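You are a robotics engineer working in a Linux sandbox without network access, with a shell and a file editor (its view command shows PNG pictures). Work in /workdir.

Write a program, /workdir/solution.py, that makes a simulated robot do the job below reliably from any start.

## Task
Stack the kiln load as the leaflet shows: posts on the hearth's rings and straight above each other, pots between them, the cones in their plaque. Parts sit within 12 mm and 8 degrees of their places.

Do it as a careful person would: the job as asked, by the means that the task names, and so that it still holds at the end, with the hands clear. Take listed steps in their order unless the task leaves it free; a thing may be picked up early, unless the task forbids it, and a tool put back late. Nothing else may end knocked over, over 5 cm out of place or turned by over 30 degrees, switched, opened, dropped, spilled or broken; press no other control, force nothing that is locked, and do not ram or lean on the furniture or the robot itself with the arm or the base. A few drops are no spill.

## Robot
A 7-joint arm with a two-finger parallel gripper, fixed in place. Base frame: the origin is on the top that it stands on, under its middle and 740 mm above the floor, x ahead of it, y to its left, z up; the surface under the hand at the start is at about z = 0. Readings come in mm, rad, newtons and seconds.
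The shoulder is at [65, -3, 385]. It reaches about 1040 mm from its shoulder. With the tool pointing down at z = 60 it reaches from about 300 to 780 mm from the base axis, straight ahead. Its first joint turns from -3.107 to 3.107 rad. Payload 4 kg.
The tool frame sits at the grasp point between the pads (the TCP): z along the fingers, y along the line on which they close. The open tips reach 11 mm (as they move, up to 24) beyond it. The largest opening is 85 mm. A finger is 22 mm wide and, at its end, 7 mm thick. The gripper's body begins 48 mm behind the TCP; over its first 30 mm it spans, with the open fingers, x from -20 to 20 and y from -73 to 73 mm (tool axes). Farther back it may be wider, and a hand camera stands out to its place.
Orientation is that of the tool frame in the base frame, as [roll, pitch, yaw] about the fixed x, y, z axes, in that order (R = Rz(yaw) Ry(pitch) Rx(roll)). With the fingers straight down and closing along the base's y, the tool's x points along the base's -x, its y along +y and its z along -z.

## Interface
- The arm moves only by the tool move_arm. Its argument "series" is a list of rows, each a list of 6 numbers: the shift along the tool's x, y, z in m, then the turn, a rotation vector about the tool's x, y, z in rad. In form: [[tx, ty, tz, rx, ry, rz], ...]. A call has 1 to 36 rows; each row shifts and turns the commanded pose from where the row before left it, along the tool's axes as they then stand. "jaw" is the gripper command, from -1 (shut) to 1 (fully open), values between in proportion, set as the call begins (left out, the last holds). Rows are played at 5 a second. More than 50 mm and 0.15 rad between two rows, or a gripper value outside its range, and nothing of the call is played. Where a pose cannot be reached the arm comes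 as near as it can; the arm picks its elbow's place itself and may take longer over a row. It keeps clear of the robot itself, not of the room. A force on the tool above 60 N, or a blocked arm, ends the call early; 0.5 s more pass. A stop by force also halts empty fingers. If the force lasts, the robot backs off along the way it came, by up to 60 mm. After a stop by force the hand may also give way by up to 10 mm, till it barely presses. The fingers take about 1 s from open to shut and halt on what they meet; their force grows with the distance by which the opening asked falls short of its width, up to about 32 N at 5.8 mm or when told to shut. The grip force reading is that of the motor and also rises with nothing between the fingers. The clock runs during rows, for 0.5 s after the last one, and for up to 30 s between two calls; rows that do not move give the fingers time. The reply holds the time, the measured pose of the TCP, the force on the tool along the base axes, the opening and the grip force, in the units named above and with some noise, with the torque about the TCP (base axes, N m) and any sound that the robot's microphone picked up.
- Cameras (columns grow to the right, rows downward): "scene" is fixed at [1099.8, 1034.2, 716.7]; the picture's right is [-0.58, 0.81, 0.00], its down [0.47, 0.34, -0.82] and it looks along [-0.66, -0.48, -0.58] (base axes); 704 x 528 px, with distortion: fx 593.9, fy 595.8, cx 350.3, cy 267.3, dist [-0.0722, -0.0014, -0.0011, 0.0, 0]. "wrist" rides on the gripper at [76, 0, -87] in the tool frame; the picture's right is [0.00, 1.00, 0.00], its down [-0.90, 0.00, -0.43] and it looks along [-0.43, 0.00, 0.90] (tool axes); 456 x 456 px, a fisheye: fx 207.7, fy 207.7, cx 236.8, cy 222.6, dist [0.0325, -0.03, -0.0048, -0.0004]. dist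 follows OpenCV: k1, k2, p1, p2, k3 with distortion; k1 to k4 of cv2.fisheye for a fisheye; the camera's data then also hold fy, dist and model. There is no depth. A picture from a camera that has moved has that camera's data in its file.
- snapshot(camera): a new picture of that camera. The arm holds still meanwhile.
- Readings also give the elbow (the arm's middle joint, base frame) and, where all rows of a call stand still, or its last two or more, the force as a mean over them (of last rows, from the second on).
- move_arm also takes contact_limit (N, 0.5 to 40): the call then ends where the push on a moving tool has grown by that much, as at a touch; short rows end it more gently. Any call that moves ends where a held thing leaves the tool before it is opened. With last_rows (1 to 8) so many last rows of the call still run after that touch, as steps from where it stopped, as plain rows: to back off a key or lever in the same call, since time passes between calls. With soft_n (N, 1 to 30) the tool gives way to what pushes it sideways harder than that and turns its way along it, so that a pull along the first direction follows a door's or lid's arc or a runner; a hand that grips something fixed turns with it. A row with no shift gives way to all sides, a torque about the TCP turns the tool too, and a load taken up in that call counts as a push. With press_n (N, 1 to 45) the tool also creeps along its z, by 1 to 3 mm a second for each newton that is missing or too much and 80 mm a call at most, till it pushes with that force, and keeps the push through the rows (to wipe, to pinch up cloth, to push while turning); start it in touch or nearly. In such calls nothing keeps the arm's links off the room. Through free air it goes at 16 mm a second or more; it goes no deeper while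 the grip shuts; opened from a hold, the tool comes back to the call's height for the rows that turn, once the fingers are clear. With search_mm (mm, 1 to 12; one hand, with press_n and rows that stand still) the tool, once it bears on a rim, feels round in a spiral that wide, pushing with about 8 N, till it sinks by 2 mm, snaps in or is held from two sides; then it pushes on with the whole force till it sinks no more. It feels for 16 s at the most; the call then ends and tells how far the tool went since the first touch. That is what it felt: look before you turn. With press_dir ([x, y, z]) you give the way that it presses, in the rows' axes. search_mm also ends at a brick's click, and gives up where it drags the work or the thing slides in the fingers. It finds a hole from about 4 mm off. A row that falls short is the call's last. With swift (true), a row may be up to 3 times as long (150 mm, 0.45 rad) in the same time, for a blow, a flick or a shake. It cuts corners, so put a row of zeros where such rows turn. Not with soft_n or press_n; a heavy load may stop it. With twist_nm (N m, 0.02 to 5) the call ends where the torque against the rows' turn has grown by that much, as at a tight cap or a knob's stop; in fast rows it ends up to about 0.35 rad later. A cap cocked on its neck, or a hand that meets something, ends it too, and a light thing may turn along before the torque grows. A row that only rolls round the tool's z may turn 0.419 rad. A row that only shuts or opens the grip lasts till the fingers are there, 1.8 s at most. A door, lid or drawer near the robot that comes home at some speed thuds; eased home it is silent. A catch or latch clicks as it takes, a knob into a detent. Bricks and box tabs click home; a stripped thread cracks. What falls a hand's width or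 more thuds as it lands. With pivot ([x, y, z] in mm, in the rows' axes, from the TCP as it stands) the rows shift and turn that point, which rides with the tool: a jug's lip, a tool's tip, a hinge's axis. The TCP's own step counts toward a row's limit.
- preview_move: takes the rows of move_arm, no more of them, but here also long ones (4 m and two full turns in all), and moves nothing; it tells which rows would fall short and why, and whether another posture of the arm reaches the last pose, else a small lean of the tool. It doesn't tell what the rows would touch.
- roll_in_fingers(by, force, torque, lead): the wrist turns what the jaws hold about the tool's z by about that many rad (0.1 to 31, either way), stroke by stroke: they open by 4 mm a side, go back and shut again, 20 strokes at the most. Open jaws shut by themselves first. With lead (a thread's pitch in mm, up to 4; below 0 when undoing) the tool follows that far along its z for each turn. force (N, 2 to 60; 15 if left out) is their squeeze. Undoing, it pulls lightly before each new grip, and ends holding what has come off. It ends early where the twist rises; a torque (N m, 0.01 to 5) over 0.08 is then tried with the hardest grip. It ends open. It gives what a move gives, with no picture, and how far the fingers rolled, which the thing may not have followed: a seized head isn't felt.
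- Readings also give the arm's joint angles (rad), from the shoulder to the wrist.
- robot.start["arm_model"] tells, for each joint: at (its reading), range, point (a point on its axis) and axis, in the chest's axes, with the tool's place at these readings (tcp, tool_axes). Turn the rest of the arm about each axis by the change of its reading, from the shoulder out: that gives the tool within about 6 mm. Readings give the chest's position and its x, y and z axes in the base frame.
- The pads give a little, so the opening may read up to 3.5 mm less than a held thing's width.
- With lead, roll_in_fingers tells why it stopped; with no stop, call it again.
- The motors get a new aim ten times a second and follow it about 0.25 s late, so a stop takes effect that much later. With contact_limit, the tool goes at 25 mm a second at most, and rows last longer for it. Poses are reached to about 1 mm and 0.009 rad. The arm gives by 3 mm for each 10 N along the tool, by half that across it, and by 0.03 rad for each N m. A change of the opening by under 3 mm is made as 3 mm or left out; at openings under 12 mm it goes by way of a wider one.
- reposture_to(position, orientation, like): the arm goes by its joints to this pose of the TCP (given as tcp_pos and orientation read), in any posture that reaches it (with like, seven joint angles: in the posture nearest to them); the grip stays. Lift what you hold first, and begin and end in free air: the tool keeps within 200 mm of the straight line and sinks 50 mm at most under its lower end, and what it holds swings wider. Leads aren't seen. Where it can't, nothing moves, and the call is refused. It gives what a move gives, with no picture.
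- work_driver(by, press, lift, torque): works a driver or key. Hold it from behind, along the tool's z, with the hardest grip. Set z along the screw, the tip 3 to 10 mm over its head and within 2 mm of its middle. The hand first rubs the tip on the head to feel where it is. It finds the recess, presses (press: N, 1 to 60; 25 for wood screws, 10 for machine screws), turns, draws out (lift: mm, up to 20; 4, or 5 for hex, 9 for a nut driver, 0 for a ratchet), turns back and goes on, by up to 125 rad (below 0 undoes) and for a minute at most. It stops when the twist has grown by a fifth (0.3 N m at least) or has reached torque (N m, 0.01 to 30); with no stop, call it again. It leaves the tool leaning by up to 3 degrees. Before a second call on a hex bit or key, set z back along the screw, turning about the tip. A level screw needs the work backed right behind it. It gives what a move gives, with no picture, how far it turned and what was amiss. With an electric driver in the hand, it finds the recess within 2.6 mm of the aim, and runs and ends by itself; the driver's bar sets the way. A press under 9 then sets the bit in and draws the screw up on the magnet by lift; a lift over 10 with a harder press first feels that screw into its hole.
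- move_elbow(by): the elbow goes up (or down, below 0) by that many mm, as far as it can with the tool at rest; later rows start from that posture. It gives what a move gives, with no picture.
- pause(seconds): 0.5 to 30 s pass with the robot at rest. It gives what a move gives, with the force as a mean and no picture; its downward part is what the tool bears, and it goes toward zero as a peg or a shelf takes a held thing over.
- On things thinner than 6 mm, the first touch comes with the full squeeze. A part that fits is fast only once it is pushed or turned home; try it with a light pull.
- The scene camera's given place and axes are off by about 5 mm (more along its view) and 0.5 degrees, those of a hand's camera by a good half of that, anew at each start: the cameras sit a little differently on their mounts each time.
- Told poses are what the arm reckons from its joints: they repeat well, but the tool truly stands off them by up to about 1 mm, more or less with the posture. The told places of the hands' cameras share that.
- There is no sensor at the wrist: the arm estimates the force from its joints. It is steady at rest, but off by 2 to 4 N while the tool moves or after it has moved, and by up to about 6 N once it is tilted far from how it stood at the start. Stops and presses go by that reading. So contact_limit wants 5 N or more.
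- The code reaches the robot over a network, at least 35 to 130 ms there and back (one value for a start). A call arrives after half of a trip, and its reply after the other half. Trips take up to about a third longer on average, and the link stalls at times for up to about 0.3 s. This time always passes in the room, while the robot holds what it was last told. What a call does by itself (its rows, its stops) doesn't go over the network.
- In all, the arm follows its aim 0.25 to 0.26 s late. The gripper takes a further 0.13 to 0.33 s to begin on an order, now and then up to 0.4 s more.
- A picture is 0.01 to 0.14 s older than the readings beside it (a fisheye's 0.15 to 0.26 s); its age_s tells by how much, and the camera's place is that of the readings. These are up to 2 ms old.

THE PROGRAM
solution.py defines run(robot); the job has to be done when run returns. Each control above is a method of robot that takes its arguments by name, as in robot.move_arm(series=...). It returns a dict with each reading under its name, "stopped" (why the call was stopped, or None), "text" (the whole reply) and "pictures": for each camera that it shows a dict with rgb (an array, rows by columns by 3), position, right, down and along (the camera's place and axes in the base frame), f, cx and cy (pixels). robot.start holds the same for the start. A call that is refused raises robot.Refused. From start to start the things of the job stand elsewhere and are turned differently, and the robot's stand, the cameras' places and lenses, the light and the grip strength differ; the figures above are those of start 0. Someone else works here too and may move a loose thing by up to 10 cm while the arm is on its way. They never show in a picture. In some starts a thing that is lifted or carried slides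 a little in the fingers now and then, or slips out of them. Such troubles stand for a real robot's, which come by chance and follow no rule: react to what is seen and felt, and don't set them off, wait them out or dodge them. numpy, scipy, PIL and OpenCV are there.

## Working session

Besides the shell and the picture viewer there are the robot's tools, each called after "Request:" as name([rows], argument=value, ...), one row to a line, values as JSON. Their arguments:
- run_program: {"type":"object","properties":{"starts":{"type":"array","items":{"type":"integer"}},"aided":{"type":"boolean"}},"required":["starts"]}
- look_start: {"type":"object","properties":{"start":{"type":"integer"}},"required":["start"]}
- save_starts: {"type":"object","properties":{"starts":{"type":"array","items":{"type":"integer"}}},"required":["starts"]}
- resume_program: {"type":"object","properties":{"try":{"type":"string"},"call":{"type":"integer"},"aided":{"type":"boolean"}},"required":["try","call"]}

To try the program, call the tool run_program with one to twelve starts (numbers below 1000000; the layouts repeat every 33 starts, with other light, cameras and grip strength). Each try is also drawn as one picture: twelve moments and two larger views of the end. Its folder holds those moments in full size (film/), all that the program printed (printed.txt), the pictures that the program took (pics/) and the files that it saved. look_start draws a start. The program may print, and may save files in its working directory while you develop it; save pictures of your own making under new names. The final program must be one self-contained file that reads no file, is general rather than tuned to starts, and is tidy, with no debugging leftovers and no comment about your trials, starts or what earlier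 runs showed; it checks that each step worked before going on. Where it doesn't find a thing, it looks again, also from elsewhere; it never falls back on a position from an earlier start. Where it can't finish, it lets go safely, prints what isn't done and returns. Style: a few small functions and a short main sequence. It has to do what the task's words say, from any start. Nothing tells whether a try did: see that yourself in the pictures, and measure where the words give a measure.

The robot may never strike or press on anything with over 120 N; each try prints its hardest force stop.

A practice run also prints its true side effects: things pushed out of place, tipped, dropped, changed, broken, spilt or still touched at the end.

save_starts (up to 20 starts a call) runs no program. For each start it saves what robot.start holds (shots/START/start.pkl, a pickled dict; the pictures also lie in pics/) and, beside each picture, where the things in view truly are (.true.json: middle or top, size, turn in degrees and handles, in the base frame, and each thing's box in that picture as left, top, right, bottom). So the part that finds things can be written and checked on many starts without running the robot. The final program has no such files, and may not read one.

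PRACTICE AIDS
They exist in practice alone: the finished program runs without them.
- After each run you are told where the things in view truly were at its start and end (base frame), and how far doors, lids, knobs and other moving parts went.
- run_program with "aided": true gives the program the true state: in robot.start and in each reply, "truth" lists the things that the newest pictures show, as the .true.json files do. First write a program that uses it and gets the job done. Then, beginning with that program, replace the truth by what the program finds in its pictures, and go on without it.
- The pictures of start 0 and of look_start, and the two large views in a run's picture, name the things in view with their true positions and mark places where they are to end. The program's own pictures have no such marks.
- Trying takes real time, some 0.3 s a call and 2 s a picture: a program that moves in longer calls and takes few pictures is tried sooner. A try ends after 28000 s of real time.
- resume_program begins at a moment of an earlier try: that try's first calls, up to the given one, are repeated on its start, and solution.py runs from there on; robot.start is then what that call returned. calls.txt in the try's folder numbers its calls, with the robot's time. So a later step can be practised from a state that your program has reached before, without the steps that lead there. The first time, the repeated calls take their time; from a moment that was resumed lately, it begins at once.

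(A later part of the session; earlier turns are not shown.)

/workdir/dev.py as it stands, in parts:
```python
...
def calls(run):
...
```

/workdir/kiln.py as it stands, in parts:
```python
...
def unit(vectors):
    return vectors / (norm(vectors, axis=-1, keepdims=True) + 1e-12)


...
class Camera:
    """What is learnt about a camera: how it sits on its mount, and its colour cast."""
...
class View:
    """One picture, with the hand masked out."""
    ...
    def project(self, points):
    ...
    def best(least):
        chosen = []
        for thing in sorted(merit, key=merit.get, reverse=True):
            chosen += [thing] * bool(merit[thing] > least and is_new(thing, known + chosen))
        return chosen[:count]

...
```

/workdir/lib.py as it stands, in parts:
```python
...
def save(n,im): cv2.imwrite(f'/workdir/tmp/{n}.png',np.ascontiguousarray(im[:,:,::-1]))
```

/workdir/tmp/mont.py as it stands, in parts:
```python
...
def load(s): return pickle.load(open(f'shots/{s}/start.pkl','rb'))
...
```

Request:
run_program(starts=[2023,2024,2025,2026,2027,2028,2029,2030,2031,2032,2033,2034], aided=false)

```text
start 2023: the program ran to its end; ended at 853 s after 452 calls; force stops 0; side effects: none; picture: runs/027_start2023/film.png
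truly, at the start (base frame, mm): tall kiln post middle [598.0, 325.0, 42.0], turned -180.0 degrees; sake cup middle [663.0, 325.0, 35.0], turned 180.0 degrees; tall kiln post middle [598.0, 400.0, 42.0], turned -180.0 degrees; sake cup middle [663.0, 407.0, 35.0], turned -180.0 degrees; tall kiln post middle [598.0, 475.0, 42.0], turned -180.0 degrees; sake cup middle [663.0, 489.0, 35.0], turned -180.0 degrees; round kiln shelf middle [800.0, 380.0, 56.0], turned -180.0 degrees; short kiln post middle [302.0, 325.0, 32.0], turned 180.0 degrees; sauce dish middle [237.0, 325.0, 26.0], turned -180.0 degrees; short kiln post middle [290.0, 409.0, 32.0], turned -1.0 degrees; sauce dish middle [237.0, 407.0, 26.0], turned -180.0 degrees; short kiln post middle [302.0, 475.0, 32.0], turned -180.0 degrees; sauce dish middle [431.0, 589.0, 26.0], turned -112.0 degrees; round kiln shelf middle [100.0, 380.0, 56.0], turned -180.0 degrees; bud vase middle [549.0, 579.0, 43.0], turned -54.0 degrees; bud vase middle [694.0, 559.0, 43.0], turned -4.0 degrees
truly, at the end (base frame, mm): tall kiln post middle [508.0, 435.0, 78.0], turned -165.0 degrees; sake cup middle [404.0, 373.0, 71.0], turned 120.0 degrees; tall kiln post middle [392.0, 434.0, 78.0], turned -180.0 degrees; round kiln shelf middle [450.0, 401.0, 112.0], turned 107.0 degrees; short kiln post middle [392.0, 435.0, 136.0], turned 150.0 degrees; sauce dish middle [405.0, 374.0, 130.0], turned 165.0 degrees; round kiln shelf middle [454.0, 398.0, 160.0], turned 24.0 degrees; bud vase middle [494.0, 373.0, 195.0], turned -69.0 degrees; bud vase middle [405.0, 375.0, 195.0], turned 41.0 degrees; cone plaque middle [450.0, 443.0, 172.0], turned 180.0 degrees; yellow witness cone middle [488.0, 442.0, 204.0], turned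 60.0 degrees; orange witness cone middle [451.0, 447.0, 204.0], turned -180.0 degrees; purple witness cone middle [413.0, 447.0, 204.0], turned 180.0 degrees; kiln hearth middle [450.0, 400.0, 30.0], turned 180.0 degrees; kiln leaflet middle [403.0, 160.0, 133.0], turned -179.0 degrees; kiln ware board middle [450.0, 450.0, 26.0], turned 180.0 degrees
Looking again: the cup is not where it was.
The kiln load is stacked.

start 2024: the program ran to its end; ended at 758 s after 405 calls; force stops 0; side effects: none; picture: runs/027_start2024/film.png
truly, at the start (base frame, mm): tall kiln post middle [598.0, 325.0, 42.0], turned -180.0 degrees; sake cup middle [664.0, 295.0, 35.0], turned 170.0 degrees; tall kiln post middle [598.0, 400.0, 42.0], turned -180.0 degrees; sake cup middle [663.0, 407.0, 35.0], turned -180.0 degrees; tall kiln post middle [598.0, 475.0, 42.0], turned -180.0 degrees; sake cup middle [663.0, 489.0, 35.0], turned -180.0 degrees; round kiln shelf middle [800.0, 380.0, 56.0], turned -180.0 degrees; short kiln post middle [302.0, 325.0, 32.0], turned 180.0 degrees; sauce dish middle [223.0, 305.0, 26.0], turned -84.0 degrees; short kiln post middle [302.0, 400.0, 32.0], turned 180.0 degrees; sauce dish middle [237.0, 407.0, 26.0], turned -180.0 degrees; short kiln post middle [302.0, 475.0, 32.0], turned 180.0 degrees; sauce dish middle [189.0, 610.0, 26.0], turned -7.0 degrees; round kiln shelf middle [100.0, 380.0, 56.0], turned -180.0 degrees; bud vase middle [693.0, 595.0, 43.0], turned 88.0 degrees; bud vase middle [818.0, 525.0, 43.0], turned -55.0 degrees
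truly, at the end (base frame, mm): sake cup middle [450.0, 452.0, 71.0], turned -175.0 degrees; tall kiln post middle [507.0, 434.0, 78.0], turned -180.0 degrees; sake cup middle [404.0, 371.0, 71.0], turned 120.0 degrees; tall kiln post middle [392.0, 433.0, 78.0], turned -180.0 degrees; round kiln shelf middle [448.0, 400.0, 112.0], turned -163.0 degrees; short kiln post middle [391.0, 434.0, 136.0], turned 150.0 degrees; sauce dish middle [450.0, 452.0, 130.0], turned 165.0 degrees; sauce dish middle [403.0, 373.0, 130.0], turned -36.0 degrees; round kiln shelf middle [453.0, 396.0, 160.0], turned 24.0 degrees; bud vase middle [494.0, 372.0, 195.0], turned 104.0 degrees; bud vase middle [402.0, 375.0, 195.0], turned 15.0 degrees; cone plaque middle [450.0, 442.0, 172.0], turned 0.0 degrees; yellow witness cone middle [485.0, 445.0, 204.0], turned -180.0 degrees; orange witness cone middle [450.0, 444.0, 204.0], turned -180.0 degrees; purple witness cone middle [415.0, 444.0, 204.0], turned -180.0 degrees; kiln hearth middle [450.0, 400.0, 30.0], turned -180.0 degrees
The kiln load is stacked.

start 2025: the program ran to its end; ended at 766 s after 407 calls; force stops 0; side effects: none; picture: runs/027_start2025/film.png
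truly, at the start (base frame, mm): tall kiln post middle [598.0, 325.0, 42.0], turned -180.0 degrees; sake cup middle [665.0, 306.0, 35.0], turned 127.0 degrees; tall kiln post middle [598.0, 400.0, 42.0], turned -180.0 degrees; sake cup middle [656.0, 389.0, 35.0], turned 67.0 degrees; tall kiln post middle [606.0, 483.0, 42.0], turned 143.0 degrees; sake cup middle [663.0, 489.0, 35.0], turned -180.0 degrees; round kiln shelf middle [800.0, 380.0, 56.0], turned -180.0 degrees; short kiln post middle [302.0, 325.0, 32.0], turned 180.0 degrees; sauce dish middle [237.0, 325.0, 26.0], turned -180.0 degrees; short kiln post middle [302.0, 400.0, 32.0], turned 180.0 degrees; sauce dish middle [184.0, 604.0, 26.0], turned -160.0 degrees; short kiln post middle [287.0, 490.0, 32.0], turned -130.0 degrees; sauce dish middle [389.0, 585.0, 26.0], turned -36.0 degrees; round kiln shelf middle [100.0, 380.0, 56.0], turned -180.0 degrees; bud vase middle [627.0, 569.0, 43.0], turned -66.0 degrees; bud vase middle [835.0, 602.0, 43.0], turned 2.0 degrees
truly, at the end (base frame, mm): sake cup middle [450.0, 453.0, 71.0], turned 142.0 degrees; tall kiln post middle [509.0, 435.0, 78.0], turned -164.0 degrees; sake cup middle [405.0, 375.0, 71.0], turned 8.0 degrees; tall kiln post middle [393.0, 434.0, 78.0], turned 158.0 degrees; round kiln shelf middle [449.0, 400.0, 112.0], turned -163.0 degrees; short kiln post middle [393.0, 435.0, 136.0], turned 150.0 degrees; sauce dish middle [404.0, 377.0, 130.0], turned 169.0 degrees; round kiln shelf middle [452.0, 400.0, 160.0], turned 21.0 degrees; bud vase middle [495.0, 373.0, 195.0], turned -81.0 degrees; bud vase middle [406.0, 376.0, 195.0], turned 79.0 degrees; cone plaque middle [450.0, 444.0, 172.0], turned -180.0 degrees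; yellow witness cone middle [486.0, 448.0, 204.0], turned -180.0 degrees; orange witness cone middle [450.0, 448.0, 204.0], turned -180.0 degrees; purple witness cone middle [414.0, 448.0, 204.0], turned -180.0 degrees; kiln hearth middle [450.0, 400.0, 30.0], turned -180.0 degrees; kiln ware board middle [450.0, 450.0, 26.0], turned -180.0 degrees
The kiln load is stacked.

start 2026: the program ran to its end; ended at 757 s after 404 calls; force stops 0; side effects: none; picture: runs/027_start2026/film.png
truly, at the start (base frame, mm): tall kiln post middle [548.0, 325.0, 42.0], turned -180.0 degrees; sake cup middle [613.0, 325.0, 35.0], turned 180.0 degrees; tall kiln post middle [536.0, 391.0, 42.0], turned -62.0 degrees; sake cup middle [621.0, 411.0, 35.0], turned -102.0 degrees; tall kiln post middle [548.0, 475.0, 42.0], turned -180.0 degrees; sake cup middle [616.0, 518.0, 35.0], turned -87.0 degrees; round kiln shelf middle [750.0, 380.0, 56.0], turned -180.0 degrees; short kiln post middle [242.0, 344.0, 32.0], turned 97.0 degrees; sauce dish middle [170.0, 318.0, 26.0], turned 42.0 degrees; short kiln post middle [252.0, 400.0, 32.0], turned 180.0 degrees; sauce dish middle [187.0, 407.0, 26.0], turned -180.0 degrees; short kiln post middle [252.0, 475.0, 32.0], turned 180.0 degrees; sauce dish middle [187.0, 489.0, 26.0], turned -180.0 degrees; round kiln shelf middle [50.0, 380.0, 56.0], turned -180.0 degrees; bud vase middle [606.0, 583.0, 43.0], turned 164.0 degrees; bud vase middle [756.0, 609.0, 43.0], turned -95.0 degrees
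truly, at the end (base frame, mm): tall kiln post middle [344.0, 434.0, 78.0], turned -48.0 degrees; sake cup middle [356.0, 374.0, 71.0], turned -102.0 degrees; round kiln shelf middle [399.0, 400.0, 112.0], turned -163.0 degrees; short kiln post middle [344.0, 435.0, 136.0], turned 82.0 degrees; sauce dish middle [355.0, 375.0, 130.0], turned 150.0 degrees; round kiln shelf middle [400.0, 401.0, 160.0], turned 15.0 degrees; bud vase middle [446.0, 373.0, 195.0], turned 178.0 degrees; bud vase middle [356.0, 374.0, 195.0], turned -4.0 degrees; cone plaque middle [400.0, 444.0, 172.0], turned 180.0 degrees; yellow witness cone middle [435.0, 448.0, 204.0], turned 180.0 degrees; orange witness cone middle [400.0, 448.0, 204.0], turned -180.0 degrees; purple witness cone middle [364.0, 448.0, 204.0], turned -180.0 degrees; kiln hearth middle [400.0, 400.0, 30.0], turned -180.0 degrees; kiln ware board middle [400.0, 450.0, 26.0], turned -180.0 degrees; kiln leaflet middle [458.0, 112.0, 133.0], turned -165.0 degrees
The kiln load is stacked.

start 2027: the program ran to its end; ended at 3 s after 2 calls; force stops 0; side effects: none; picture: runs/027_start2027/film.png
truly, at the start (base frame, mm): tall kiln post middle [539.0, 319.0, 42.0], turned 6.0 degrees; sake cup middle [609.0, 305.0, 35.0], turned 89.0 degrees; tall kiln post middle [548.0, 400.0, 42.0], turned -180.0 degrees; sake cup middle [613.0, 407.0, 35.0], turned 180.0 degrees; tall kiln post middle [548.0, 475.0, 42.0], turned -180.0 degrees; sake cup middle [613.0, 489.0, 35.0], turned -180.0 degrees; round kiln shelf middle [750.0, 380.0, 56.0], turned -180.0 degrees; short kiln post middle [252.0, 325.0, 32.0], turned 180.0 degrees; sauce dish middle [142.0, 273.0, 20.0], turned -81.0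 degrees; short kiln post middle [252.0, 400.0, 32.0], turned 180.0 degrees; sauce dish middle [187.0, 407.0, 26.0], turned -180.0 degrees; short kiln post middle [242.0, 468.0, 32.0], turned 102.0 degrees; sauce dish middle [187.0, 489.0, 26.0], turned -180.0 degrees; round kiln shelf middle [50.0, 380.0, 56.0], turned -180.0 degrees; bud vase middle [634.0, 568.0, 43.0], turned -65.0 degrees; bud vase middle [748.0, 560.0, 43.0], turned 159.0 degrees
truly, at the end (base frame, mm): tall kiln post middle [539.0, 319.0, 42.0], turned 6.0 degrees; sake cup middle [609.0, 305.0, 35.0], turned 89.0 degrees; tall kiln post middle [548.0, 400.0, 42.0], turned -180.0 degrees; sake cup middle [613.0, 407.0, 35.0], turned 180.0 degrees; tall kiln post middle [548.0, 475.0, 42.0], turned -180.0 degrees; sake cup middle [613.0, 489.0, 35.0], turned -180.0 degrees; round kiln shelf middle [750.0, 380.0, 56.0], turned -180.0 degrees; short kiln post middle [252.0, 325.0, 32.0], turned 180.0 degrees; sauce dish middle [142.0, 273.0, 20.0], turned -81.0 degrees; short kiln post middle [252.0, 400.0, 32.0], turned 180.0 degrees; sauce dish middle [187.0, 407.0, 26.0], turned -180.0 degrees; short kiln post middle [242.0, 468.0, 32.0], turned 102.0 degrees; sauce dish middle [187.0, 489.0, 26.0], turned -180.0 degrees; round kiln shelf middle [50.0, 380.0, 56.0], turned -180.0 degrees; bud vase middle [634.0, 568.0, 43.0], turned -65.0 degrees; bud vase middle [748.0, 560.0, 43.0], turned 159.0 degrees
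Not begun: stopped in row 4: the arm was blocked; the commanded pose is now the measured one.

start 2028: the program ran to its end; ended at 842 s after 429 calls; force stops 0; side effects: none; picture: runs/027_start2028/film.png
truly, at the start (base frame, mm): tall kiln post middle [582.0, -264.0, 42.0], turned 135.0 degrees; sake cup middle [618.0, -309.0, 35.0], turned 17.0 degrees; tall kiln post middle [635.0, -210.0, 42.0], turned 135.0 degrees; sake cup middle [686.0, -251.0, 35.0], turned 135.0 degrees; tall kiln post middle [702.0, -144.0, 42.0], turned -96.0 degrees; sake cup middle [744.0, -193.0, 35.0], turned 135.0 degrees; round kiln shelf middle [764.0, -367.0, 56.0], turned 135.0 degrees; short kiln post middle [373.0, -54.0, 32.0], turned 135.0 degrees; sauce dish middle [374.0, 43.0, 26.0], turned 12.0 degrees; short kiln post middle [426.0, -1.0, 32.0], turned 135.0 degrees; sauce dish middle [389.0, 306.0, 26.0], turned 135.0 degrees; short kiln post middle [479.0, 52.0, 32.0], turned 135.0 degrees; sauce dish middle [443.0, 108.0, 26.0], turned 135.0 degrees; round kiln shelf middle [269.0, 127.0, 56.0], turned 135.0 degrees; bud vase middle [810.0, -121.0, 43.0], turned 37.0 degrees; bud vase middle [897.0, -232.0, 43.0], turned 42.0 degrees
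truly, at the end (base frame, mm): tall kiln post middle [515.0, -40.0, 78.0], turned 150.0 degrees; sake cup middle [568.0, -67.0, 71.0], turned 32.0 degrees; sake cup middle [481.0, -91.0, 71.0], turned 135.0 degrees; tall kiln post middle [596.0, -122.0, 78.0], turned -97.0 degrees; round kiln shelf middle [532.0, -105.0, 112.0], turned 165.0 degrees; short kiln post middle [514.0, -42.0, 136.0], turned 120.0 degrees; short kiln post middle [596.0, -123.0, 136.0], turned 150.0 degrees; sauce dish middle [481.0, -90.0, 130.0], turned 105.0 degrees; round kiln shelf middle [532.0, -103.0, 160.0], turned -33.0 degrees; bud vase middle [543.0, -156.0, 195.0], turned 23.0 degrees; bud vase middle [481.0, -93.0, 195.0], turned 117.0 degrees; cone plaque middle [564.0, -75.0, 172.0], turned -45.0 degrees; yellow witness cone middle [593.0, -98.0, 204.0], turned 135.0 degrees; orange witness cone middle [562.0, -74.0, 204.0], turned -104.0 degrees; purple witness cone middle [541.0, -47.0, 204.0], turned 136.0 degrees; kiln hearth middle [530.0, -106.0, 30.0], turned 135.0 degrees
Looking again: the cup is not where it was.
The kiln load is stacked.

start 2029: the program ran to its end; ended at 788 s after 426 calls; force stops 0; side effects: none; picture: runs/027_start2029/film.png
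truly, at the start (base frame, mm): tall kiln post middle [594.0, 342.0, 42.0], turned -134.0 degrees; sake cup middle [663.0, 325.0, 35.0], turned 180.0 degrees; tall kiln post middle [598.0, 400.0, 42.0], turned 180.0 degrees; sake cup middle [663.0, 407.0, 35.0], turned 180.0 degrees; tall kiln post middle [598.0, 475.0, 42.0], turned 180.0 degrees; sake cup middle [663.0, 489.0, 35.0], turned 180.0 degrees; round kiln shelf middle [800.0, 380.0, 56.0], turned 180.0 degrees; short kiln post middle [302.0, 325.0, 32.0], turned 180.0 degrees; sauce dish middle [181.0, 274.0, 21.0], turned -174.0 degrees; short kiln post middle [302.0, 400.0, 32.0], turned 180.0 degrees; sauce dish middle [234.0, 493.0, 26.0], turned -1.0 degrees; short kiln post middle [289.0, 494.0, 32.0], turned 33.0 degrees; sauce dish middle [121.0, 609.0, 26.0], turned 2.0 degrees; round kiln shelf middle [100.0, 380.0, 56.0], turned 180.0 degrees; bud vase middle [665.0, 583.0, 43.0], turned -120.0 degrees; bud vase middle [532.0, 584.0, 43.0], turned 12.0 degrees
truly, at the end (base frame, mm): sake cup middle [404.0, 374.0, 71.0], turned 120.0 degrees; tall kiln post middle [392.0, 434.0, 78.0], turned -180.0 degrees; round kiln shelf middle [451.0, 402.0, 112.0], turned -163.0 degrees; short kiln post middle [393.0, 436.0, 136.0], turned 165.0 degrees; sauce dish middle [404.0, 375.0, 130.0], turned -58.0 degrees; round kiln shelf middle [452.0, 400.0, 160.0], turned 23.0 degrees; bud vase middle [405.0, 375.0, 195.0], turned -76.0 degrees; bud vase middle [495.0, 375.0, 195.0], turned -3.0 degrees; cone plaque middle [451.0, 444.0, 172.0], turned 180.0 degrees; yellow witness cone middle [489.0, 442.0, 204.0], turned 60.0 degrees; orange witness cone middle [451.0, 448.0, 204.0], turned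 179.0 degrees; purple witness cone middle [415.0, 447.0, 204.0], turned -180.0 degrees; kiln hearth middle [450.0, 400.0, 30.0], turned -180.0 degrees; kiln ware board middle [450.0, 450.0, 26.0], turned -180.0 degrees; kiln leaflet middle [495.0, 157.0, 133.0], turned -177.0 degrees
Looking again: a dish has moved.
The kiln load is stacked.

start 2030: the program ran to its end; ended at 814 s after 452 calls; force stops 0; side effects: none; picture: runs/027_start2030/film.png
truly, at the start (base frame, mm): tall kiln post middle [593.0, 308.0, 42.0], turned -59.0 degrees; sake cup middle [663.0, 325.0, 35.0], turned -180.0 degrees; tall kiln post middle [602.0, 420.0, 42.0], turned 118.0 degrees; sake cup middle [707.0, 250.0, 23.0], turned -104.0 degrees; tall kiln post middle [598.0, 475.0, 42.0], turned -180.0 degrees; sake cup middle [663.0, 489.0, 35.0], turned -180.0 degrees; round kiln shelf middle [800.0, 380.0, 56.0], turned -180.0 degrees; short kiln post middle [302.0, 325.0, 32.0], turned 180.0 degrees; sauce dish middle [225.0, 351.0, 26.0], turned 115.0 degrees; short kiln post middle [302.0, 400.0, 32.0], turned 180.0 degrees; sauce dish middle [219.0, 482.0, 26.0], turned 106.0 degrees; short kiln post middle [302.0, 475.0, 32.0], turned -180.0 degrees; sauce dish middle [191.0, 605.0, 26.0], turned 97.0 degrees; round kiln shelf middle [100.0, 380.0, 56.0], turned -180.0 degrees; bud vase middle [528.0, 606.0, 43.0], turned -64.0 degrees; bud vase middle [721.0, 597.0, 43.0], turned -54.0 degrees
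truly, at the end (base frame, mm): sake cup middle [407.0, 374.0, 71.0], turned -89.0 degrees; tall kiln post middle [393.0, 435.0, 78.0], turned -180.0 degrees; round kiln shelf middle [450.0, 401.0, 112.0], turned -160.0 degrees; short kiln post middle [394.0, 436.0, 136.0], turned 162.0 degrees; sauce dish middle [404.0, 377.0, 130.0], turned 66.0 degrees; round kiln shelf middle [453.0, 403.0, 160.0], turned 21.0 degrees; bud vase middle [496.0, 376.0, 195.0], turned -79.0 degrees; bud vase middle [406.0, 377.0, 195.0], turned 12.0 degrees; cone plaque middle [449.0, 447.0, 172.0], turned -180.0 degrees; yellow witness cone middle [486.0, 447.0, 204.0], turned 60.0 degrees; orange witness cone middle [449.0, 450.0, 204.0], turned -180.0 degrees; purple witness cone middle [413.0, 450.0, 204.0], turned 180.0 degrees; kiln hearth middle [450.0, 400.0, 30.0], turned -180.0 degrees; kiln ware board middle [450.0, 450.0, 26.0], turned -180.0 degrees; kiln leaflet middle [435.0, 115.0, 133.0], turned 179.0 degrees
The kiln load is stacked.

start 2031: the program ran to its end; ended at 836 s after 437 calls; force stops 0; side effects: none; picture: runs/027_start2031/film.png
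truly, at the start (base frame, mm): tall kiln post middle [602.0, 313.0, 42.0], turned 65.0 degrees; sake cup middle [663.0, 325.0, 35.0], turned -180.0 degrees; tall kiln post middle [598.0, 400.0, 42.0], turned -180.0 degrees; sake cup middle [663.0, 407.0, 35.0], turned -180.0 degrees; tall kiln post middle [598.0, 475.0, 42.0], turned -180.0 degrees; sake cup middle [663.0, 489.0, 35.0], turned -180.0 degrees; round kiln shelf middle [800.0, 380.0, 56.0], turned -180.0 degrees; short kiln post middle [302.0, 325.0, 32.0], turned 180.0 degrees; sauce dish middle [205.0, 294.0, 26.0], turned -81.0 degrees; short kiln post middle [302.0, 400.0, 32.0], turned 180.0 degrees; sauce dish middle [237.0, 407.0, 26.0], turned -180.0 degrees; short kiln post middle [302.0, 475.0, 32.0], turned -180.0 degrees; sauce dish middle [74.0, 629.0, 20.0], turned 55.0 degrees; round kiln shelf middle [100.0, 380.0, 56.0], turned -180.0 degrees; bud vase middle [838.0, 565.0, 43.0], turned -33.0 degrees; bud vase middle [673.0, 578.0, 43.0], turned -172.0 degrees
truly, at the end (base frame, mm): sake cup middle [404.0, 372.0, 71.0], turned 120.0 degrees; tall kiln post middle [392.0, 434.0, 78.0], turned 180.0 degrees; round kiln shelf middle [450.0, 400.0, 112.0], turned -169.0 degrees; short kiln post middle [392.0, 433.0, 136.0], turned 165.0 degrees; sauce dish middle [402.0, 376.0, 130.0], turned 74.0 degrees; round kiln shelf middle [449.0, 399.0, 160.0], turned 23.0 degrees; bud vase middle [403.0, 376.0, 195.0], turned 57.0 degrees; bud vase middle [493.0, 373.0, 195.0], turned -173.0 degrees; cone plaque middle [450.0, 444.0, 172.0], turned 180.0 degrees; yellow witness cone middle [485.0, 447.0, 204.0], turned 180.0 degrees; orange witness cone middle [449.0, 447.0, 204.0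], turned 180.0 degrees; purple witness cone middle [414.0, 447.0, 204.0], turned 179.0 degrees; kiln hearth middle [450.0, 400.0, 30.0], turned -180.0 degrees; kiln ware board middle [450.0, 450.0, 26.0], turned -180.0 degrees; kiln leaflet middle [431.0, 115.0, 133.0], turned -176.0 degrees
Looking again: the cup is not where it was.
The kiln load is stacked.

start 2032: the program ran to its end; ended at 789 s after 425 calls; force stops 0; side effects: none; picture: runs/027_start2032/film.png
truly, at the start (base frame, mm): tall kiln post middle [598.0, 325.0, 42.0], turned -180.0 degrees; sake cup middle [663.0, 325.0, 35.0], turned 180.0 degrees; tall kiln post middle [598.0, 400.0, 42.0], turned -180.0 degrees; sake cup middle [663.0, 407.0, 35.0], turned -180.0 degrees; tall kiln post middle [598.0, 475.0, 42.0], turned -180.0 degrees; sake cup middle [661.0, 514.0, 35.0], turned 24.0 degrees; round kiln shelf middle [800.0, 380.0, 56.0], turned -180.0 degrees; short kiln post middle [302.0, 325.0, 32.0], turned 180.0 degrees; sauce dish middle [237.0, 325.0, 26.0], turned -180.0 degrees; short kiln post middle [302.0, 400.0, 32.0], turned 180.0 degrees; sauce dish middle [235.0, 448.0, 26.0], turned 152.0 degrees; short kiln post middle [302.0, 475.0, 32.0], turned -180.0 degrees; sauce dish middle [108.0, 613.0, 26.0], turned 13.0 degrees; round kiln shelf middle [100.0, 380.0, 56.0], turned -180.0 degrees; bud vase middle [738.0, 567.0, 43.0], turned 2.0 degrees; bud vase middle [667.0, 599.0, 43.0], turned -139.0 degrees
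truly, at the end (base frame, mm): sake cup middle [405.0, 375.0, 71.0], turned 120.0 degrees; tall kiln post middle [391.0, 434.0, 78.0], turned -169.0 degrees; round kiln shelf middle [448.0, 400.0, 112.0], turned -163.0 degrees; short kiln post middle [394.0, 434.0, 136.0], turned 150.0 degrees; sauce dish middle [404.0, 375.0, 130.0], turned -31.0 degrees; round kiln shelf middle [452.0, 400.0, 160.0], turned 24.0 degrees; bud vase middle [405.0, 374.0, 195.0], turned 62.0 degrees; bud vase middle [496.0, 373.0, 195.0], turned -139.0 degrees; cone plaque middle [450.0, 444.0, 172.0], turned 180.0 degrees; yellow witness cone middle [486.0, 449.0, 204.0], turned -179.0 degrees; orange witness cone middle [448.0, 444.0, 204.0], turned -60.0 degrees; purple witness cone middle [414.0, 448.0, 204.0], turned -180.0 degrees; kiln hearth middle [450.0, 400.0, 30.0], turned -180.0 degrees; kiln ware board middle [450.0, 450.0, 26.0], turned -180.0 degrees
The kiln load is stacked.

start 2033: the program ran to its end; ended at 748 s after 406 calls; force stops 0; side effects: none; picture: runs/027_start2033/film.png
truly, at the start (base frame, mm): tall kiln post middle [591.0, 337.0, 42.0], turned 57.0 degrees; sake cup middle [663.0, 325.0, 35.0], turned 180.0 degrees; tall kiln post middle [598.0, 400.0, 42.0], turned -180.0 degrees; sake cup middle [663.0, 407.0, 35.0], turned -180.0 degrees; tall kiln post middle [598.0, 475.0, 42.0], turned -180.0 degrees; sake cup middle [725.0, 517.0, 35.0], turned -79.0 degrees; round kiln shelf middle [800.0, 380.0, 56.0], turned -180.0 degrees; short kiln post middle [302.0, 325.0, 32.0], turned 180.0 degrees; sauce dish middle [229.0, 316.0, 26.0], turned -118.0 degrees; short kiln post middle [305.0, 420.0, 32.0], turned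 163.0 degrees; sauce dish middle [234.0, 466.0, 26.0], turned 115.0 degrees; short kiln post middle [302.0, 475.0, 32.0], turned -180.0 degrees; sauce dish middle [138.0, 606.0, 26.0], turned -134.0 degrees; round kiln shelf middle [100.0, 380.0, 56.0], turned -180.0 degrees; bud vase middle [712.0, 612.0, 43.0], turned 83.0 degrees; bud vase middle [592.0, 602.0, 43.0], turned -171.0 degrees
truly, at the end (base frame, mm): tall kiln post middle [509.0, 433.0, 78.0], turned -164.0 degrees; sake cup middle [405.0, 374.0, 71.0], turned 120.0 degrees; tall kiln post middle [394.0, 434.0, 78.0], turned -179.0 degrees; round kiln shelf middle [450.0, 401.0, 112.0], turned -169.0 degrees; short kiln post middle [394.0, 435.0, 136.0], turned 164.0 degrees; sauce dish middle [405.0, 375.0, 130.0], turned -178.0 degrees; short kiln post middle [508.0, 435.0, 136.0], turned 149.0 degrees; round kiln shelf middle [451.0, 402.0, 160.0], turned 21.0 degrees; bud vase middle [405.0, 374.0, 195.0], turned 143.0 degrees; bud vase middle [498.0, 375.0, 195.0], turned 173.0 degrees; cone plaque middle [450.0, 444.0, 172.0], turned 180.0 degrees; yellow witness cone middle [487.0, 448.0, 204.0], turned -180.0 degrees; orange witness cone middle [453.0, 443.0, 204.0], turned 59.0 degrees; purple witness cone middle [412.0, 443.0, 204.0], turned -60.0 degrees; kiln hearth middle [450.0, 400.0, 30.0], turned -180.0 degrees; kiln ware board middle [450.0, 450.0, 26.0], turned -180.0 degrees
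The kiln load is stacked.

start 2034: the program ran to its end; ended at 756 s after 404 calls; force stops 0; side effects: none; picture: runs/027_start2034/film.png
truly, at the start (base frame, mm): tall kiln post middle [598.0, 325.0, 42.0], turned -180.0 degrees; sake cup middle [654.0, 308.0, 35.0], turned 0.0 degrees; tall kiln post middle [598.0, 400.0, 42.0], turned -180.0 degrees; sake cup middle [663.0, 407.0, 35.0], turned 180.0 degrees; tall kiln post middle [598.0, 475.0, 42.0], turned -180.0 degrees; sake cup middle [663.0, 489.0, 35.0], turned -180.0 degrees; round kiln shelf middle [800.0, 380.0, 56.0], turned -180.0 degrees; short kiln post middle [302.0, 325.0, 32.0], turned 180.0 degrees; sauce dish middle [237.0, 325.0, 26.0], turned 180.0 degrees; short kiln post middle [312.0, 388.0, 32.0], turned -26.0 degrees; sauce dish middle [217.0, 412.0, 26.0], turned -35.0 degrees; short kiln post middle [308.0, 466.0, 32.0], turned -174.0 degrees; sauce dish middle [101.0, 592.0, 26.0], turned 1.0 degrees; round kiln shelf middle [100.0, 380.0, 56.0], turned -180.0 degrees; bud vase middle [824.0, 514.0, 43.0], turned -154.0 degrees; bud vase middle [654.0, 577.0, 43.0], turned 97.0 degrees
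truly, at the end (base frame, mm): sake cup middle [404.0, 374.0, 71.0], turned 120.0 degrees; tall kiln post middle [393.0, 433.0, 78.0], turned -166.0 degrees; round kiln shelf middle [447.0, 401.0, 112.0], turned -163.0 degrees; short kiln post middle [393.0, 435.0, 136.0], turned 150.0 degrees; sauce dish middle [405.0, 374.0, 130.0], turned 165.0 degrees; round kiln shelf middle [451.0, 399.0, 160.0], turned 24.0 degrees; bud vase middle [404.0, 375.0, 195.0], turned -79.0 degrees; bud vase middle [495.0, 373.0, 195.0], turned 82.0 degrees; cone plaque middle [450.0, 443.0, 172.0], turned 180.0 degrees; yellow witness cone middle [489.0, 442.0, 204.0], turned 59.0 degrees; orange witness cone middle [449.0, 447.0, 204.0], turned 180.0 degrees; purple witness cone middle [413.0, 447.0, 204.0], turned 180.0 degrees; kiln hearth middle [450.0, 400.0, 30.0], turned -180.0 degrees; kiln ware board middle [450.0, 450.0, 26.0], turned -180.0 degrees; kiln leaflet middle [480.0, 109.0, 133.0], turned -166.0 degrees
The kiln load is stacked.
```

```bash
cd /workdir; cat runs/027_start2027/log.txt; python - <<'E'
from dev import *
for n,kw,r in calls('027_start2027'):
    print(n,np.array(kw.get('series',[])).round(3)); print({k:v for k,v in r.items() if k not in('pictures','arm_model','text')}); print(r['text'][:600])
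E
```

```text
start []
{'stopped': None, 'clock': 0.0, 'tcp_pos': [527.1, 135.2, 314.0], 'orientation': [3.14, 0.002, -3.14], 'ft_force': [0.0, 0.0, 0.0], 'moment': [0.0, 0.0, 0.0], 'gripper_width': 85.1, 'grip_force': 0.0, 'joint angles': [-0.028, 0.548, -0.49, 1.494, 0.269, 1.164, 2.634], 'elbow': [276.9, -12.1, 745.1], 'chest position': [0.0, 0.0, 384.9], 'chest axes': [[1.0, 0.0, 0.0], [0.0, 1.0, 0.0], [0.0, 0.0, 1.0]]}
clock: 0.0
tcp_pos: [527.1, 135.2, 314.0]
orientation: [3.14, 0.002, -3.14]
ft_force: [0.0, 0.0, 0.0]
moment: [0.0, 0.0, 0.0]
gripper_width: 85.1
grip_force: 0.0
joint angles: [-0.028, 0.548, -0.49, 1.494, 0.269, 1.164, 2.634]
elbow: [276.9, -12.1, 745.1]
chest position: [0.0, 0.0, 384.9]
chest axes: [[1.0, 0.0, 0.0], [0.0, 1.0, 0.0], [0.0, 0.0, 1.0]]
move_arm [[ 0.  0.  0.  0. -0.  0.]
 [ 0.  0.  0.  0.  0.  0.]
 [ 0.  0.  0.  0.  0.  0.]]
{'stopped': None, 'clock': 1.3, 'tcp_pos': [527.1, 135.2, 314.0], 'orientation': [3.14, 0.002, -3.14], 'ft_force': [0.0, 0.0, 0.0], 'mean force': [0.0, 0.0, 0.01], 'moment': [-0.01, 0.01, 0.01], 'gripper_width': 85.1, 'grip_force': 0.0, 'joint angles': [-0.028, 0.548, -0.49, 1.494, 0.269, 1.164, 2.634], 'elbow': [276.9, -12.1, 745.1], "joints allow a turn about the tool's z of": [6.283, -1.047], 'chest position': [0.0, 0.0, 384.9], 'chest axes': [[1.0, 0.0, 0.0], [0.0, 1.0, 0.0], [0.0, 0.0, 1.0]]}
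clock: 1.3
tcp_pos: [527.1, 135.2, 314.0]
orientation: [3.14, 0.002, -3.14]
ft_force: [0.0, 0.0, 0.0]
mean force: [0.0, 0.0, 0.01]
moment: [-0.01, 0.01, 0.01]
gripper_width: 85.1
grip_force: 0.0
joint angles: [-0.028, 0.548, -0.49, 1.494, 0.269, 1.164, 2.634]
elbow: [276.9, -12.1, 745.1]
joints allow a turn about the tool's z of: [6.283, -1.047]
chest position: [0.0, 0.0, 384.9]
chest axes: [[1.0, 0.0, 0.0], [0.0, 1.0, 0.0], [0.0, 0.0, 1.0]]
move_arm [[ 0.02 -0.01 -0.03  0.   -0.    0.  ]
 [ 0.02 -0.01 -0.03  0.   -0.    0.  ]
 [ 0.02 -0.01 -0.03  0.   -0.    0.  ]
 [ 0.    0.    0.    0.    0.    0.  ]
 [ 0.    0.    0.    0.    0.    0.  ]]
{'stopped': 'stopped in row 4: the arm was blocked; the commanded pose is now the measured one', 'clock': 2.5, 'tcp_pos': [488.6, 129.1, 358.7], 'orientation': [3.136, 0.003, -3.135], 'ft_force': [-0.7, -1.4, -1.7], 'moment': [0.29, -0.24, 0.06], 'gripper_width': 85.1, 'grip_force': 0.0, 'joint angles': [-0.072, 0.421, -0.527, 1.545, 0.216, 1.23, 2.658], 'elbow': [227.9, -17.9, 770.1], "joints allow a turn about the tool's z of": [6.283, -1.222], 'the upper arm leant on something, up to 29 N': '', 'chest position': [0.0, 0.1, 384.9], 'chest axes': [[1.0, 0.0, 0.0], [0.0, 1.0, -0.0003], [0.0, 0.0003, 1.0]], 'stops so far': 1, 'stopped in row 4': 'the arm was blocked; the commanded pose is now the measured one'}
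clock: 2.5
tcp_pos: [488.6, 129.1, 358.7]
orientation: [3.136, 0.003, -3.135]
ft_force: [-0.7, -1.4, -1.7]
moment: [0.29, -0.24, 0.06]
gripper_width: 85.1
grip_force: 0.0
joint angles: [-0.072, 0.421, -0.527, 1.545, 0.216, 1.23, 2.658]
elbow: [227.9, -17.9, 770.1]
joints allow a turn about the tool's z of: [6.283, -1.222]
the upper arm leant on something, up to 29 N
chest position: [0.0, 0.1, 384.9]
chest axes: [[1.0, 0.0, 0.0], [0.0, 1.0, -0.0003], [0.0, 0.0003, 1.0]]
stops so far: 1
stopped in row 4: the arm was blocked; the commanded pose is now the measured one
```

View /workdir/runs/027_start2027/film.png

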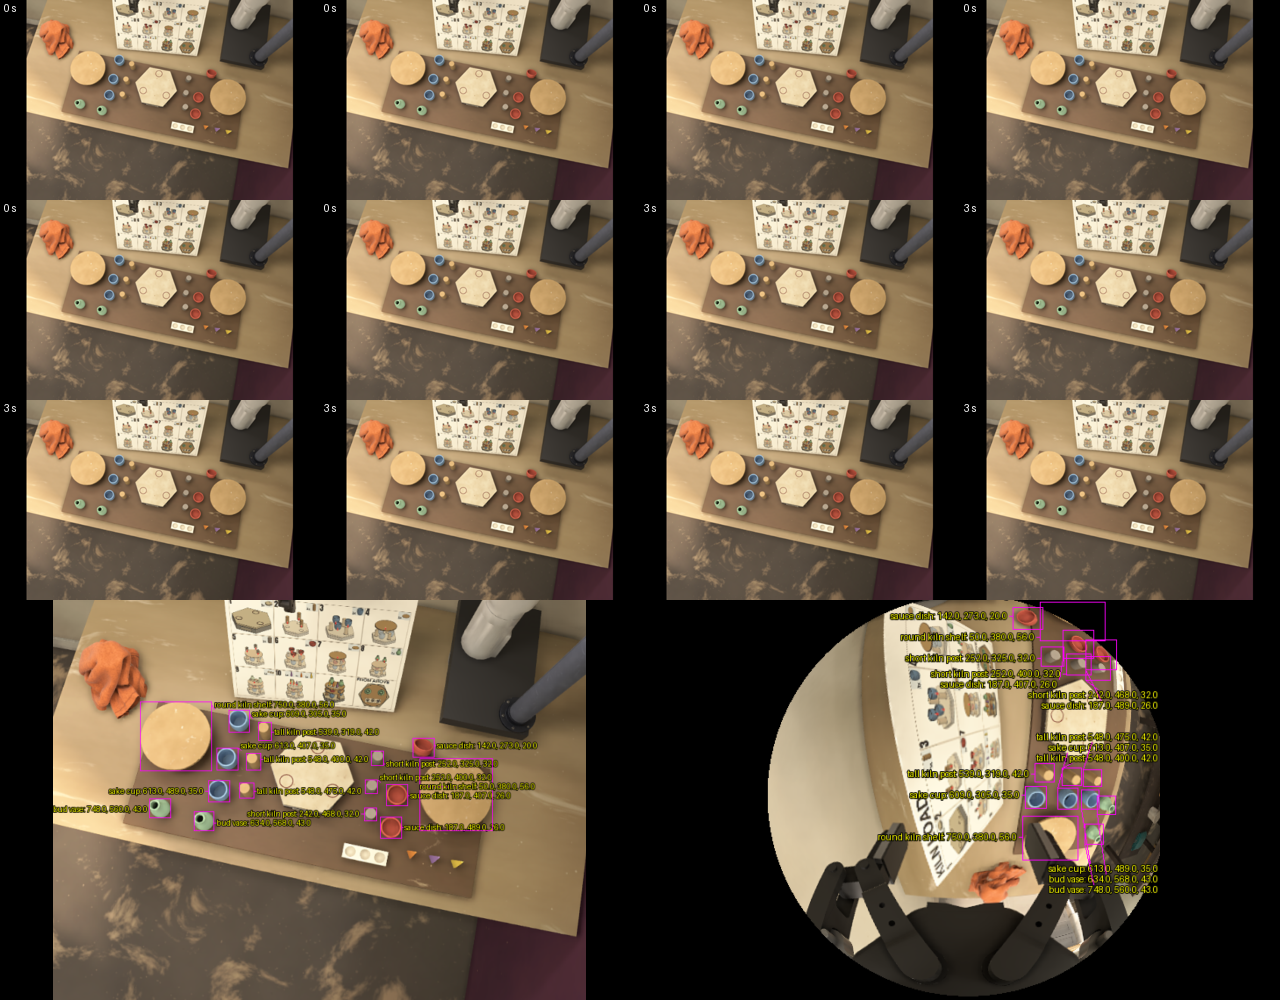

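```bash
cd /workdir; python - <<'E'
from dev import *
import glob
P=np.array([228,-60,800.]); ims=[]
for d in sorted(glob.glob('shots/*')):
    n=int(d.split('/')[1]); s=lib.load(n); p=s['pictures']['scene']; v=View(p,Camera()); px=v.project(P[None])[0]
    if 0<px[0]<p['rgb'].shape[1] and 10<px[1]<p['rgb'].shape[0]: print(n,n%33,px,p['position']); 
# all elbows reached in recorded runs
E=[]
for f in sorted(glob.glob('runs/02[1-7]*/calls.pkl')):
    fh=open(f,'rb')
    while 1:
        try: n,kw,r=pickle.load(fh)
        except EOFError: break
        if 'elbow' in r:
            E.append((*r['elbow'],int(f.split('start')[1].split('/')[0])%33))
            k=[k for k in r if 'leant' in k or 'brush' in k]
            if k: print(f,k,r['elbow'],r['joint angles'])
E=np.array(E); np.save('tmp/elbows.npy',E)
low=E[E[:,1]<30]
for l in np.unique(low[:,3]):
    x=low[low[:,3]==l]; print(int(l),len(x),x[x[:,1].argmin(),:3],x[x[:,2].argmax(),:3])
E
```

```text
runs/022_start1012/calls.pkl ['the forearm leant on something, up to 9 N'] [477.0, 20.0, 434.9] [0.061, 1.452, -0.021, 0.944, -1.461, 0.956, 0.7]
runs/022_start1012/calls.pkl ['the forearm leant on something, up to 6 N'] [477.9, 16.0, 432.9] [0.052, 1.457, -0.03, 0.939, -1.466, 0.969, 0.714]
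runs/022_start1012/calls.pkl ['the forearm leant on something, up to 6 N'] [477.7, 15.9, 432.1] [0.052, 1.459, -0.03, 0.937, -1.466, 0.97, 0.714]
runs/022_start1012/calls.pkl ['the forearm leant on something, up to 7 N'] [469.2, 21.9, 483.0] [0.066, 1.337, -0.002, 1.026, -1.463, 0.979, 0.668]
runs/022_start130/calls.pkl ['the forearm leant on something, up to 10 N'] [473.0, -23.9, 458.9] [-0.044, 1.393, -0.031, 1.119, -1.419, 1.026, 0.848]
runs/022_start130/calls.pkl ['the forearm leant on something, up to 10 N'] [473.0, -23.9, 458.9] [-0.044, 1.393, -0.031, 1.119, -1.419, 1.026, 0.848]
runs/022_start130/calls.pkl ['the forearm leant on something, up to 11 N'] [473.0, -27.0, 459.0] [-0.052, 1.395, -0.044, 1.121, -1.428, 1.038, 0.873]
runs/022_start130/calls.pkl ['the forearm leant on something, up to 10 N'] [472.9, -26.8, 458.0] [-0.052, 1.396, -0.045, 1.119, -1.428, 1.04, 0.871]
runs/022_start130/calls.pkl ['the forearm leant on something, up to 10 N'] [448.0, -15.0, 545.9] [-0.023, 1.178, -0.005, 1.23, -1.384, 1.052, 0.728]
runs/022_start130/calls.pkl ['the forearm leant on something, up to 5 N'] [474.0, -26.1, 456.8] [-0.051, 1.4, -0.044, 1.115, -1.422, 1.045, 0.864]
runs/022_start130/calls.pkl ['the forearm leant on something, up to 5 N'] [474.0, -26.0, 456.1] [-0.051, 1.4, -0.044, 1.115, -1.424, 1.045, 0.866]
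runs/022_start130/calls.pkl ['the forearm leant on something, up to 5 N'] [461.9, -17.9, 507.1] [-0.031, 1.278, -0.016, 1.192, -1.408, 1.052, 0.798]
runs/023_start0/calls.pkl ['the forearm leant on something, up to 47 N'] [468.0, -0.1, 280.9] [0.026, 1.834, -1.37, 1.283, -0.106, -0.056, 1.899]
runs/023_start0/calls.pkl ['the forearm leant on something, up to 34 N'] [477.0, -3.0, 326.1] [0.017, 1.726, -1.344, 1.344, -0.15, -0.086, 1.833]
runs/023_start0/calls.pkl ['the wrist leant on something, up to 26 N'] [477.0, 49.0, 353.2] [0.138, 1.662, -1.054, 1.34, 0.314, -0.346, 1.173]
runs/023_start11/calls.pkl ['the forearm leant on something, up to 9 N'] [476.1, -10.9, 445.9] [-0.014, 1.424, -0.049, 0.942, -1.337, 1.021, 0.674]
runs/023_start7/calls.pkl ['the forearm leant on something, up to 28 N'] [424.8, -69.9, 580.9] [-0.173, 1.093, -0.504, 1.876, -1.201, 1.026, 2.791]
runs/023_start7/calls.pkl ['the forearm leant on something, up to 27 N'] [424.8, -69.9, 580.9] [-0.173, 1.093, -0.503, 1.874, -1.201, 1.026, 2.791]
runs/023_start7/calls.pkl ['the forearm leant on something, up to 30 N'] [426.0, -69.9, 580.9] [-0.173, 1.093, -0.504, 1.874, -1.201, 1.028, 2.789]
runs/023_start7/calls.pkl ['the forearm leant on something, up to 30 N'] [426.0, -69.9, 580.9] [-0.173, 1.093, -0.504, 1.873, -1.201, 1.028, 2.789]
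runs/023_start7/calls.pkl ['the forearm leant on something, up to 29 N'] [396.0, -72.0, 628.2] [-0.194, 0.963, -0.536, 1.897, -1.201, 1.059, 2.674]
runs/023_start7/calls.pkl ['the upper arm leant on something, up to 60 N'] [387.9, -86.2, 633.9] [-0.239, 0.942, -0.517, 1.88, -1.122, 1.134, 2.623]
runs/023_start7/calls.pkl ['the upper arm leant on something, up to 15 N'] [376.9, 18.8, 661.1] [0.077, 0.855, -0.037, 1.892, -1.318, 1.459, 2.737]
runs/024_start2011/calls.pkl ['the forearm leant on something, up to 13 N'] [467.9, -43.2, 479.0] [-0.093, 1.346, -0.017, 1.182, -1.393, 1.07, 0.866]
runs/024_start2011/calls.pkl ['the forearm leant on something, up to 11 N'] [473.1, -23.9, 460.1] [-0.045, 1.393, -0.037, 1.117, -1.414, 1.025, 0.848]
runs/024_start2011/calls.pkl ['the forearm leant on something, up to 10 N'] [473.1, -23.9, 460.1] [-0.045, 1.393, -0.037, 1.119, -1.414, 1.025, 0.848]
runs/024_start2011/calls.pkl ['the forearm leant on something, up to 13 N'] [473.1, -26.9, 459.0] [-0.052, 1.395, -0.051, 1.117, -1.424, 1.035, 0.871]
runs/024_start2011/calls.pkl ['the forearm leant on something, up to 13 N'] [461.9, -20.0, 507.1] [-0.037, 1.278, -0.024, 1.196, -1.408, 1.044, 0.806]
runs/025_start2012/calls.pkl ['the forearm leant on something, up to 19 N'] [473.1, -55.9, 440.8] [-0.12, 1.438, -0.01, 0.714, -1.073, 1.175, 0.471]
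runs/025_start2012/calls.pkl ['the forearm leant on something, up to 19 N'] [473.1, -55.9, 440.8] [-0.12, 1.438, -0.01, 0.716, -1.073, 1.175, 0.471]
runs/025_start2012/calls.pkl ['the forearm leant on something, up to 18 N'] [460.0, -75.0, 489.9] [-0.171, 1.318, -0.009, 0.803, -1.04, 1.234, 0.445]
runs/027_start2027/calls.pkl ['the upper arm leant on something, up to 29 N'] [227.9, -17.9, 770.1] [-0.072, 0.421, -0.527, 1.545, 0.216, 1.23, 2.658]
0 5 [477.   -3.  326.1] [315.9  25.1 718. ]
1 16 [476.1 -14.  444.9] [440.2  16.  564. ]
2 9 [476.  -15.1 446. ] [198.   18.9 782.1]
3 37 [468. -20. 485.] [403.2  11.  628.9]
5 7 [327.  -13.8 710. ] [256.  -11.9 757.1]
7 14 [387.9 -86.2 633.9] [376.9  18.8 661.1]
8 8 [479.2 -16.2 425. ] [448.   11.  546.1]
9 21 [446.1 -39.  549. ] [446.1 -39.  549. ]
10 8 [474.1  -3.1 462.1] [431.9  22.  579.9]
11 18 [476.1 -13.9 444. ] [229.8  11.1 769.1]
13 10 [476.8  -2.  443.9] [443.   20.  557.1]
14 3 [227.9 -17.9 770.1] [227.9 -17.9 770.1]
15 781 [ 377.1 -245.9  511.1] [135.   6. 799.]
16 1 [235.9  10.1 767.1] [235.9  10.1 767.1]
17 4 [193.9 -18.  783. ] [175.7  28.2 788.1]
18 9 [475.9 -13.9 444.9] [439.9  11.1 565.9]
19 2 [197.  23. 782.] [112.2  27.1 802. ]
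20 3 [206.1  -5.1 780.1] [206.1  -5.1 780.1]
21 2 [251.    7.9 759.9] [251.    7.9 759.9]
22 9 [473.9  -1.  460.7] [433.2  25.1 579.1]
24 4 [209.8 -16.9 777.9] [209.8 -16.9 777.9]
25 8 [476.3  -9.9 444. ] [440.   17.1 563.9]
26 3 [230.  -16.1 769. ] [230.  -16.1 769. ]
27 16 [470.   -9.9 481. ] [419.   19.9 603.1]
28 16 [473.9  -2.9 459.9] [432.  24. 579.]
29 22 [196.1 -19.9 783.2] [110.1  13.1 802. ]
30 3 [189.3  -9.  785.1] [183.   16.1 787.1]
31 37 [467.9 -43.2 479. ] [250.   19.9 760.1]
32 14 [460.  -75.  489.9] [203.9   5.9 780. ]
```

```bash
cd /workdir; python - <<'E'
from dev import *
import glob
P=np.array([[228,-70,790.]]); best=[]
for f in sorted(glob.glob('runs/02[3-7]*/pics/*_wrist.json')):
    j=json.load(open(f)); d=unit(P[0]-np.array(j['position'])); a=np.degrees(np.arccos(d@np.array(j['along'])))
    best.append((a,f))
best.sort(); print(best[:8])
keys=set()
for f in sorted(glob.glob('runs/02[1-7]*/calls.pkl')):
    fh=open(f,'rb')
    while 1:
        try: n,kw,r=pickle.load(fh)
        except EOFError: break
        import re
        keys|={re.sub(r'[\d.]+','#',k) for k in r}
print(keys)
E
```

```text
[(np.float64(71.07506307641069), 'runs/023_start0/pics/545_wrist.json'), (np.float64(71.96568580352789), 'runs/023_start0/pics/548_wrist.json'), (np.float64(77.37700837687353), 'runs/025_start2012/pics/406_wrist.json'), (np.float64(77.64491960862216), 'runs/025_start2017/pics/336_wrist.json'), (np.float64(78.16534535640069), 'runs/025_start2012/pics/409_wrist.json'), (np.float64(78.26900510070159), 'runs/023_start5/pics/365_wrist.json'), (np.float64(78.31203564987594), 'runs/023_start7/pics/186_wrist.json'), (np.float64(78.34414758510586), 'runs/025_start2017/pics/339_wrist.json')]
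{'stopped', 'arm_model', 'joint angles', 'out of reach, approached as far as the arm can', 'moment', 'tcp_pos', 'gripper_width', 'heard', 'hardest press of base, trunk or arm so far', 'clock', 'elbow', 'stops so far', "joints allow a turn about the tool's z of", 'chest position', 'mean force', 'the forearm leant on something, up to # N', 'orientation', 'the wrist leant on something, up to # N', 'taken', 'pictures', 'ft_force', 'grip_force', 'chest axes', 'the upper arm leant on something, up to # N', 'stopped in row #', 'text'}
```

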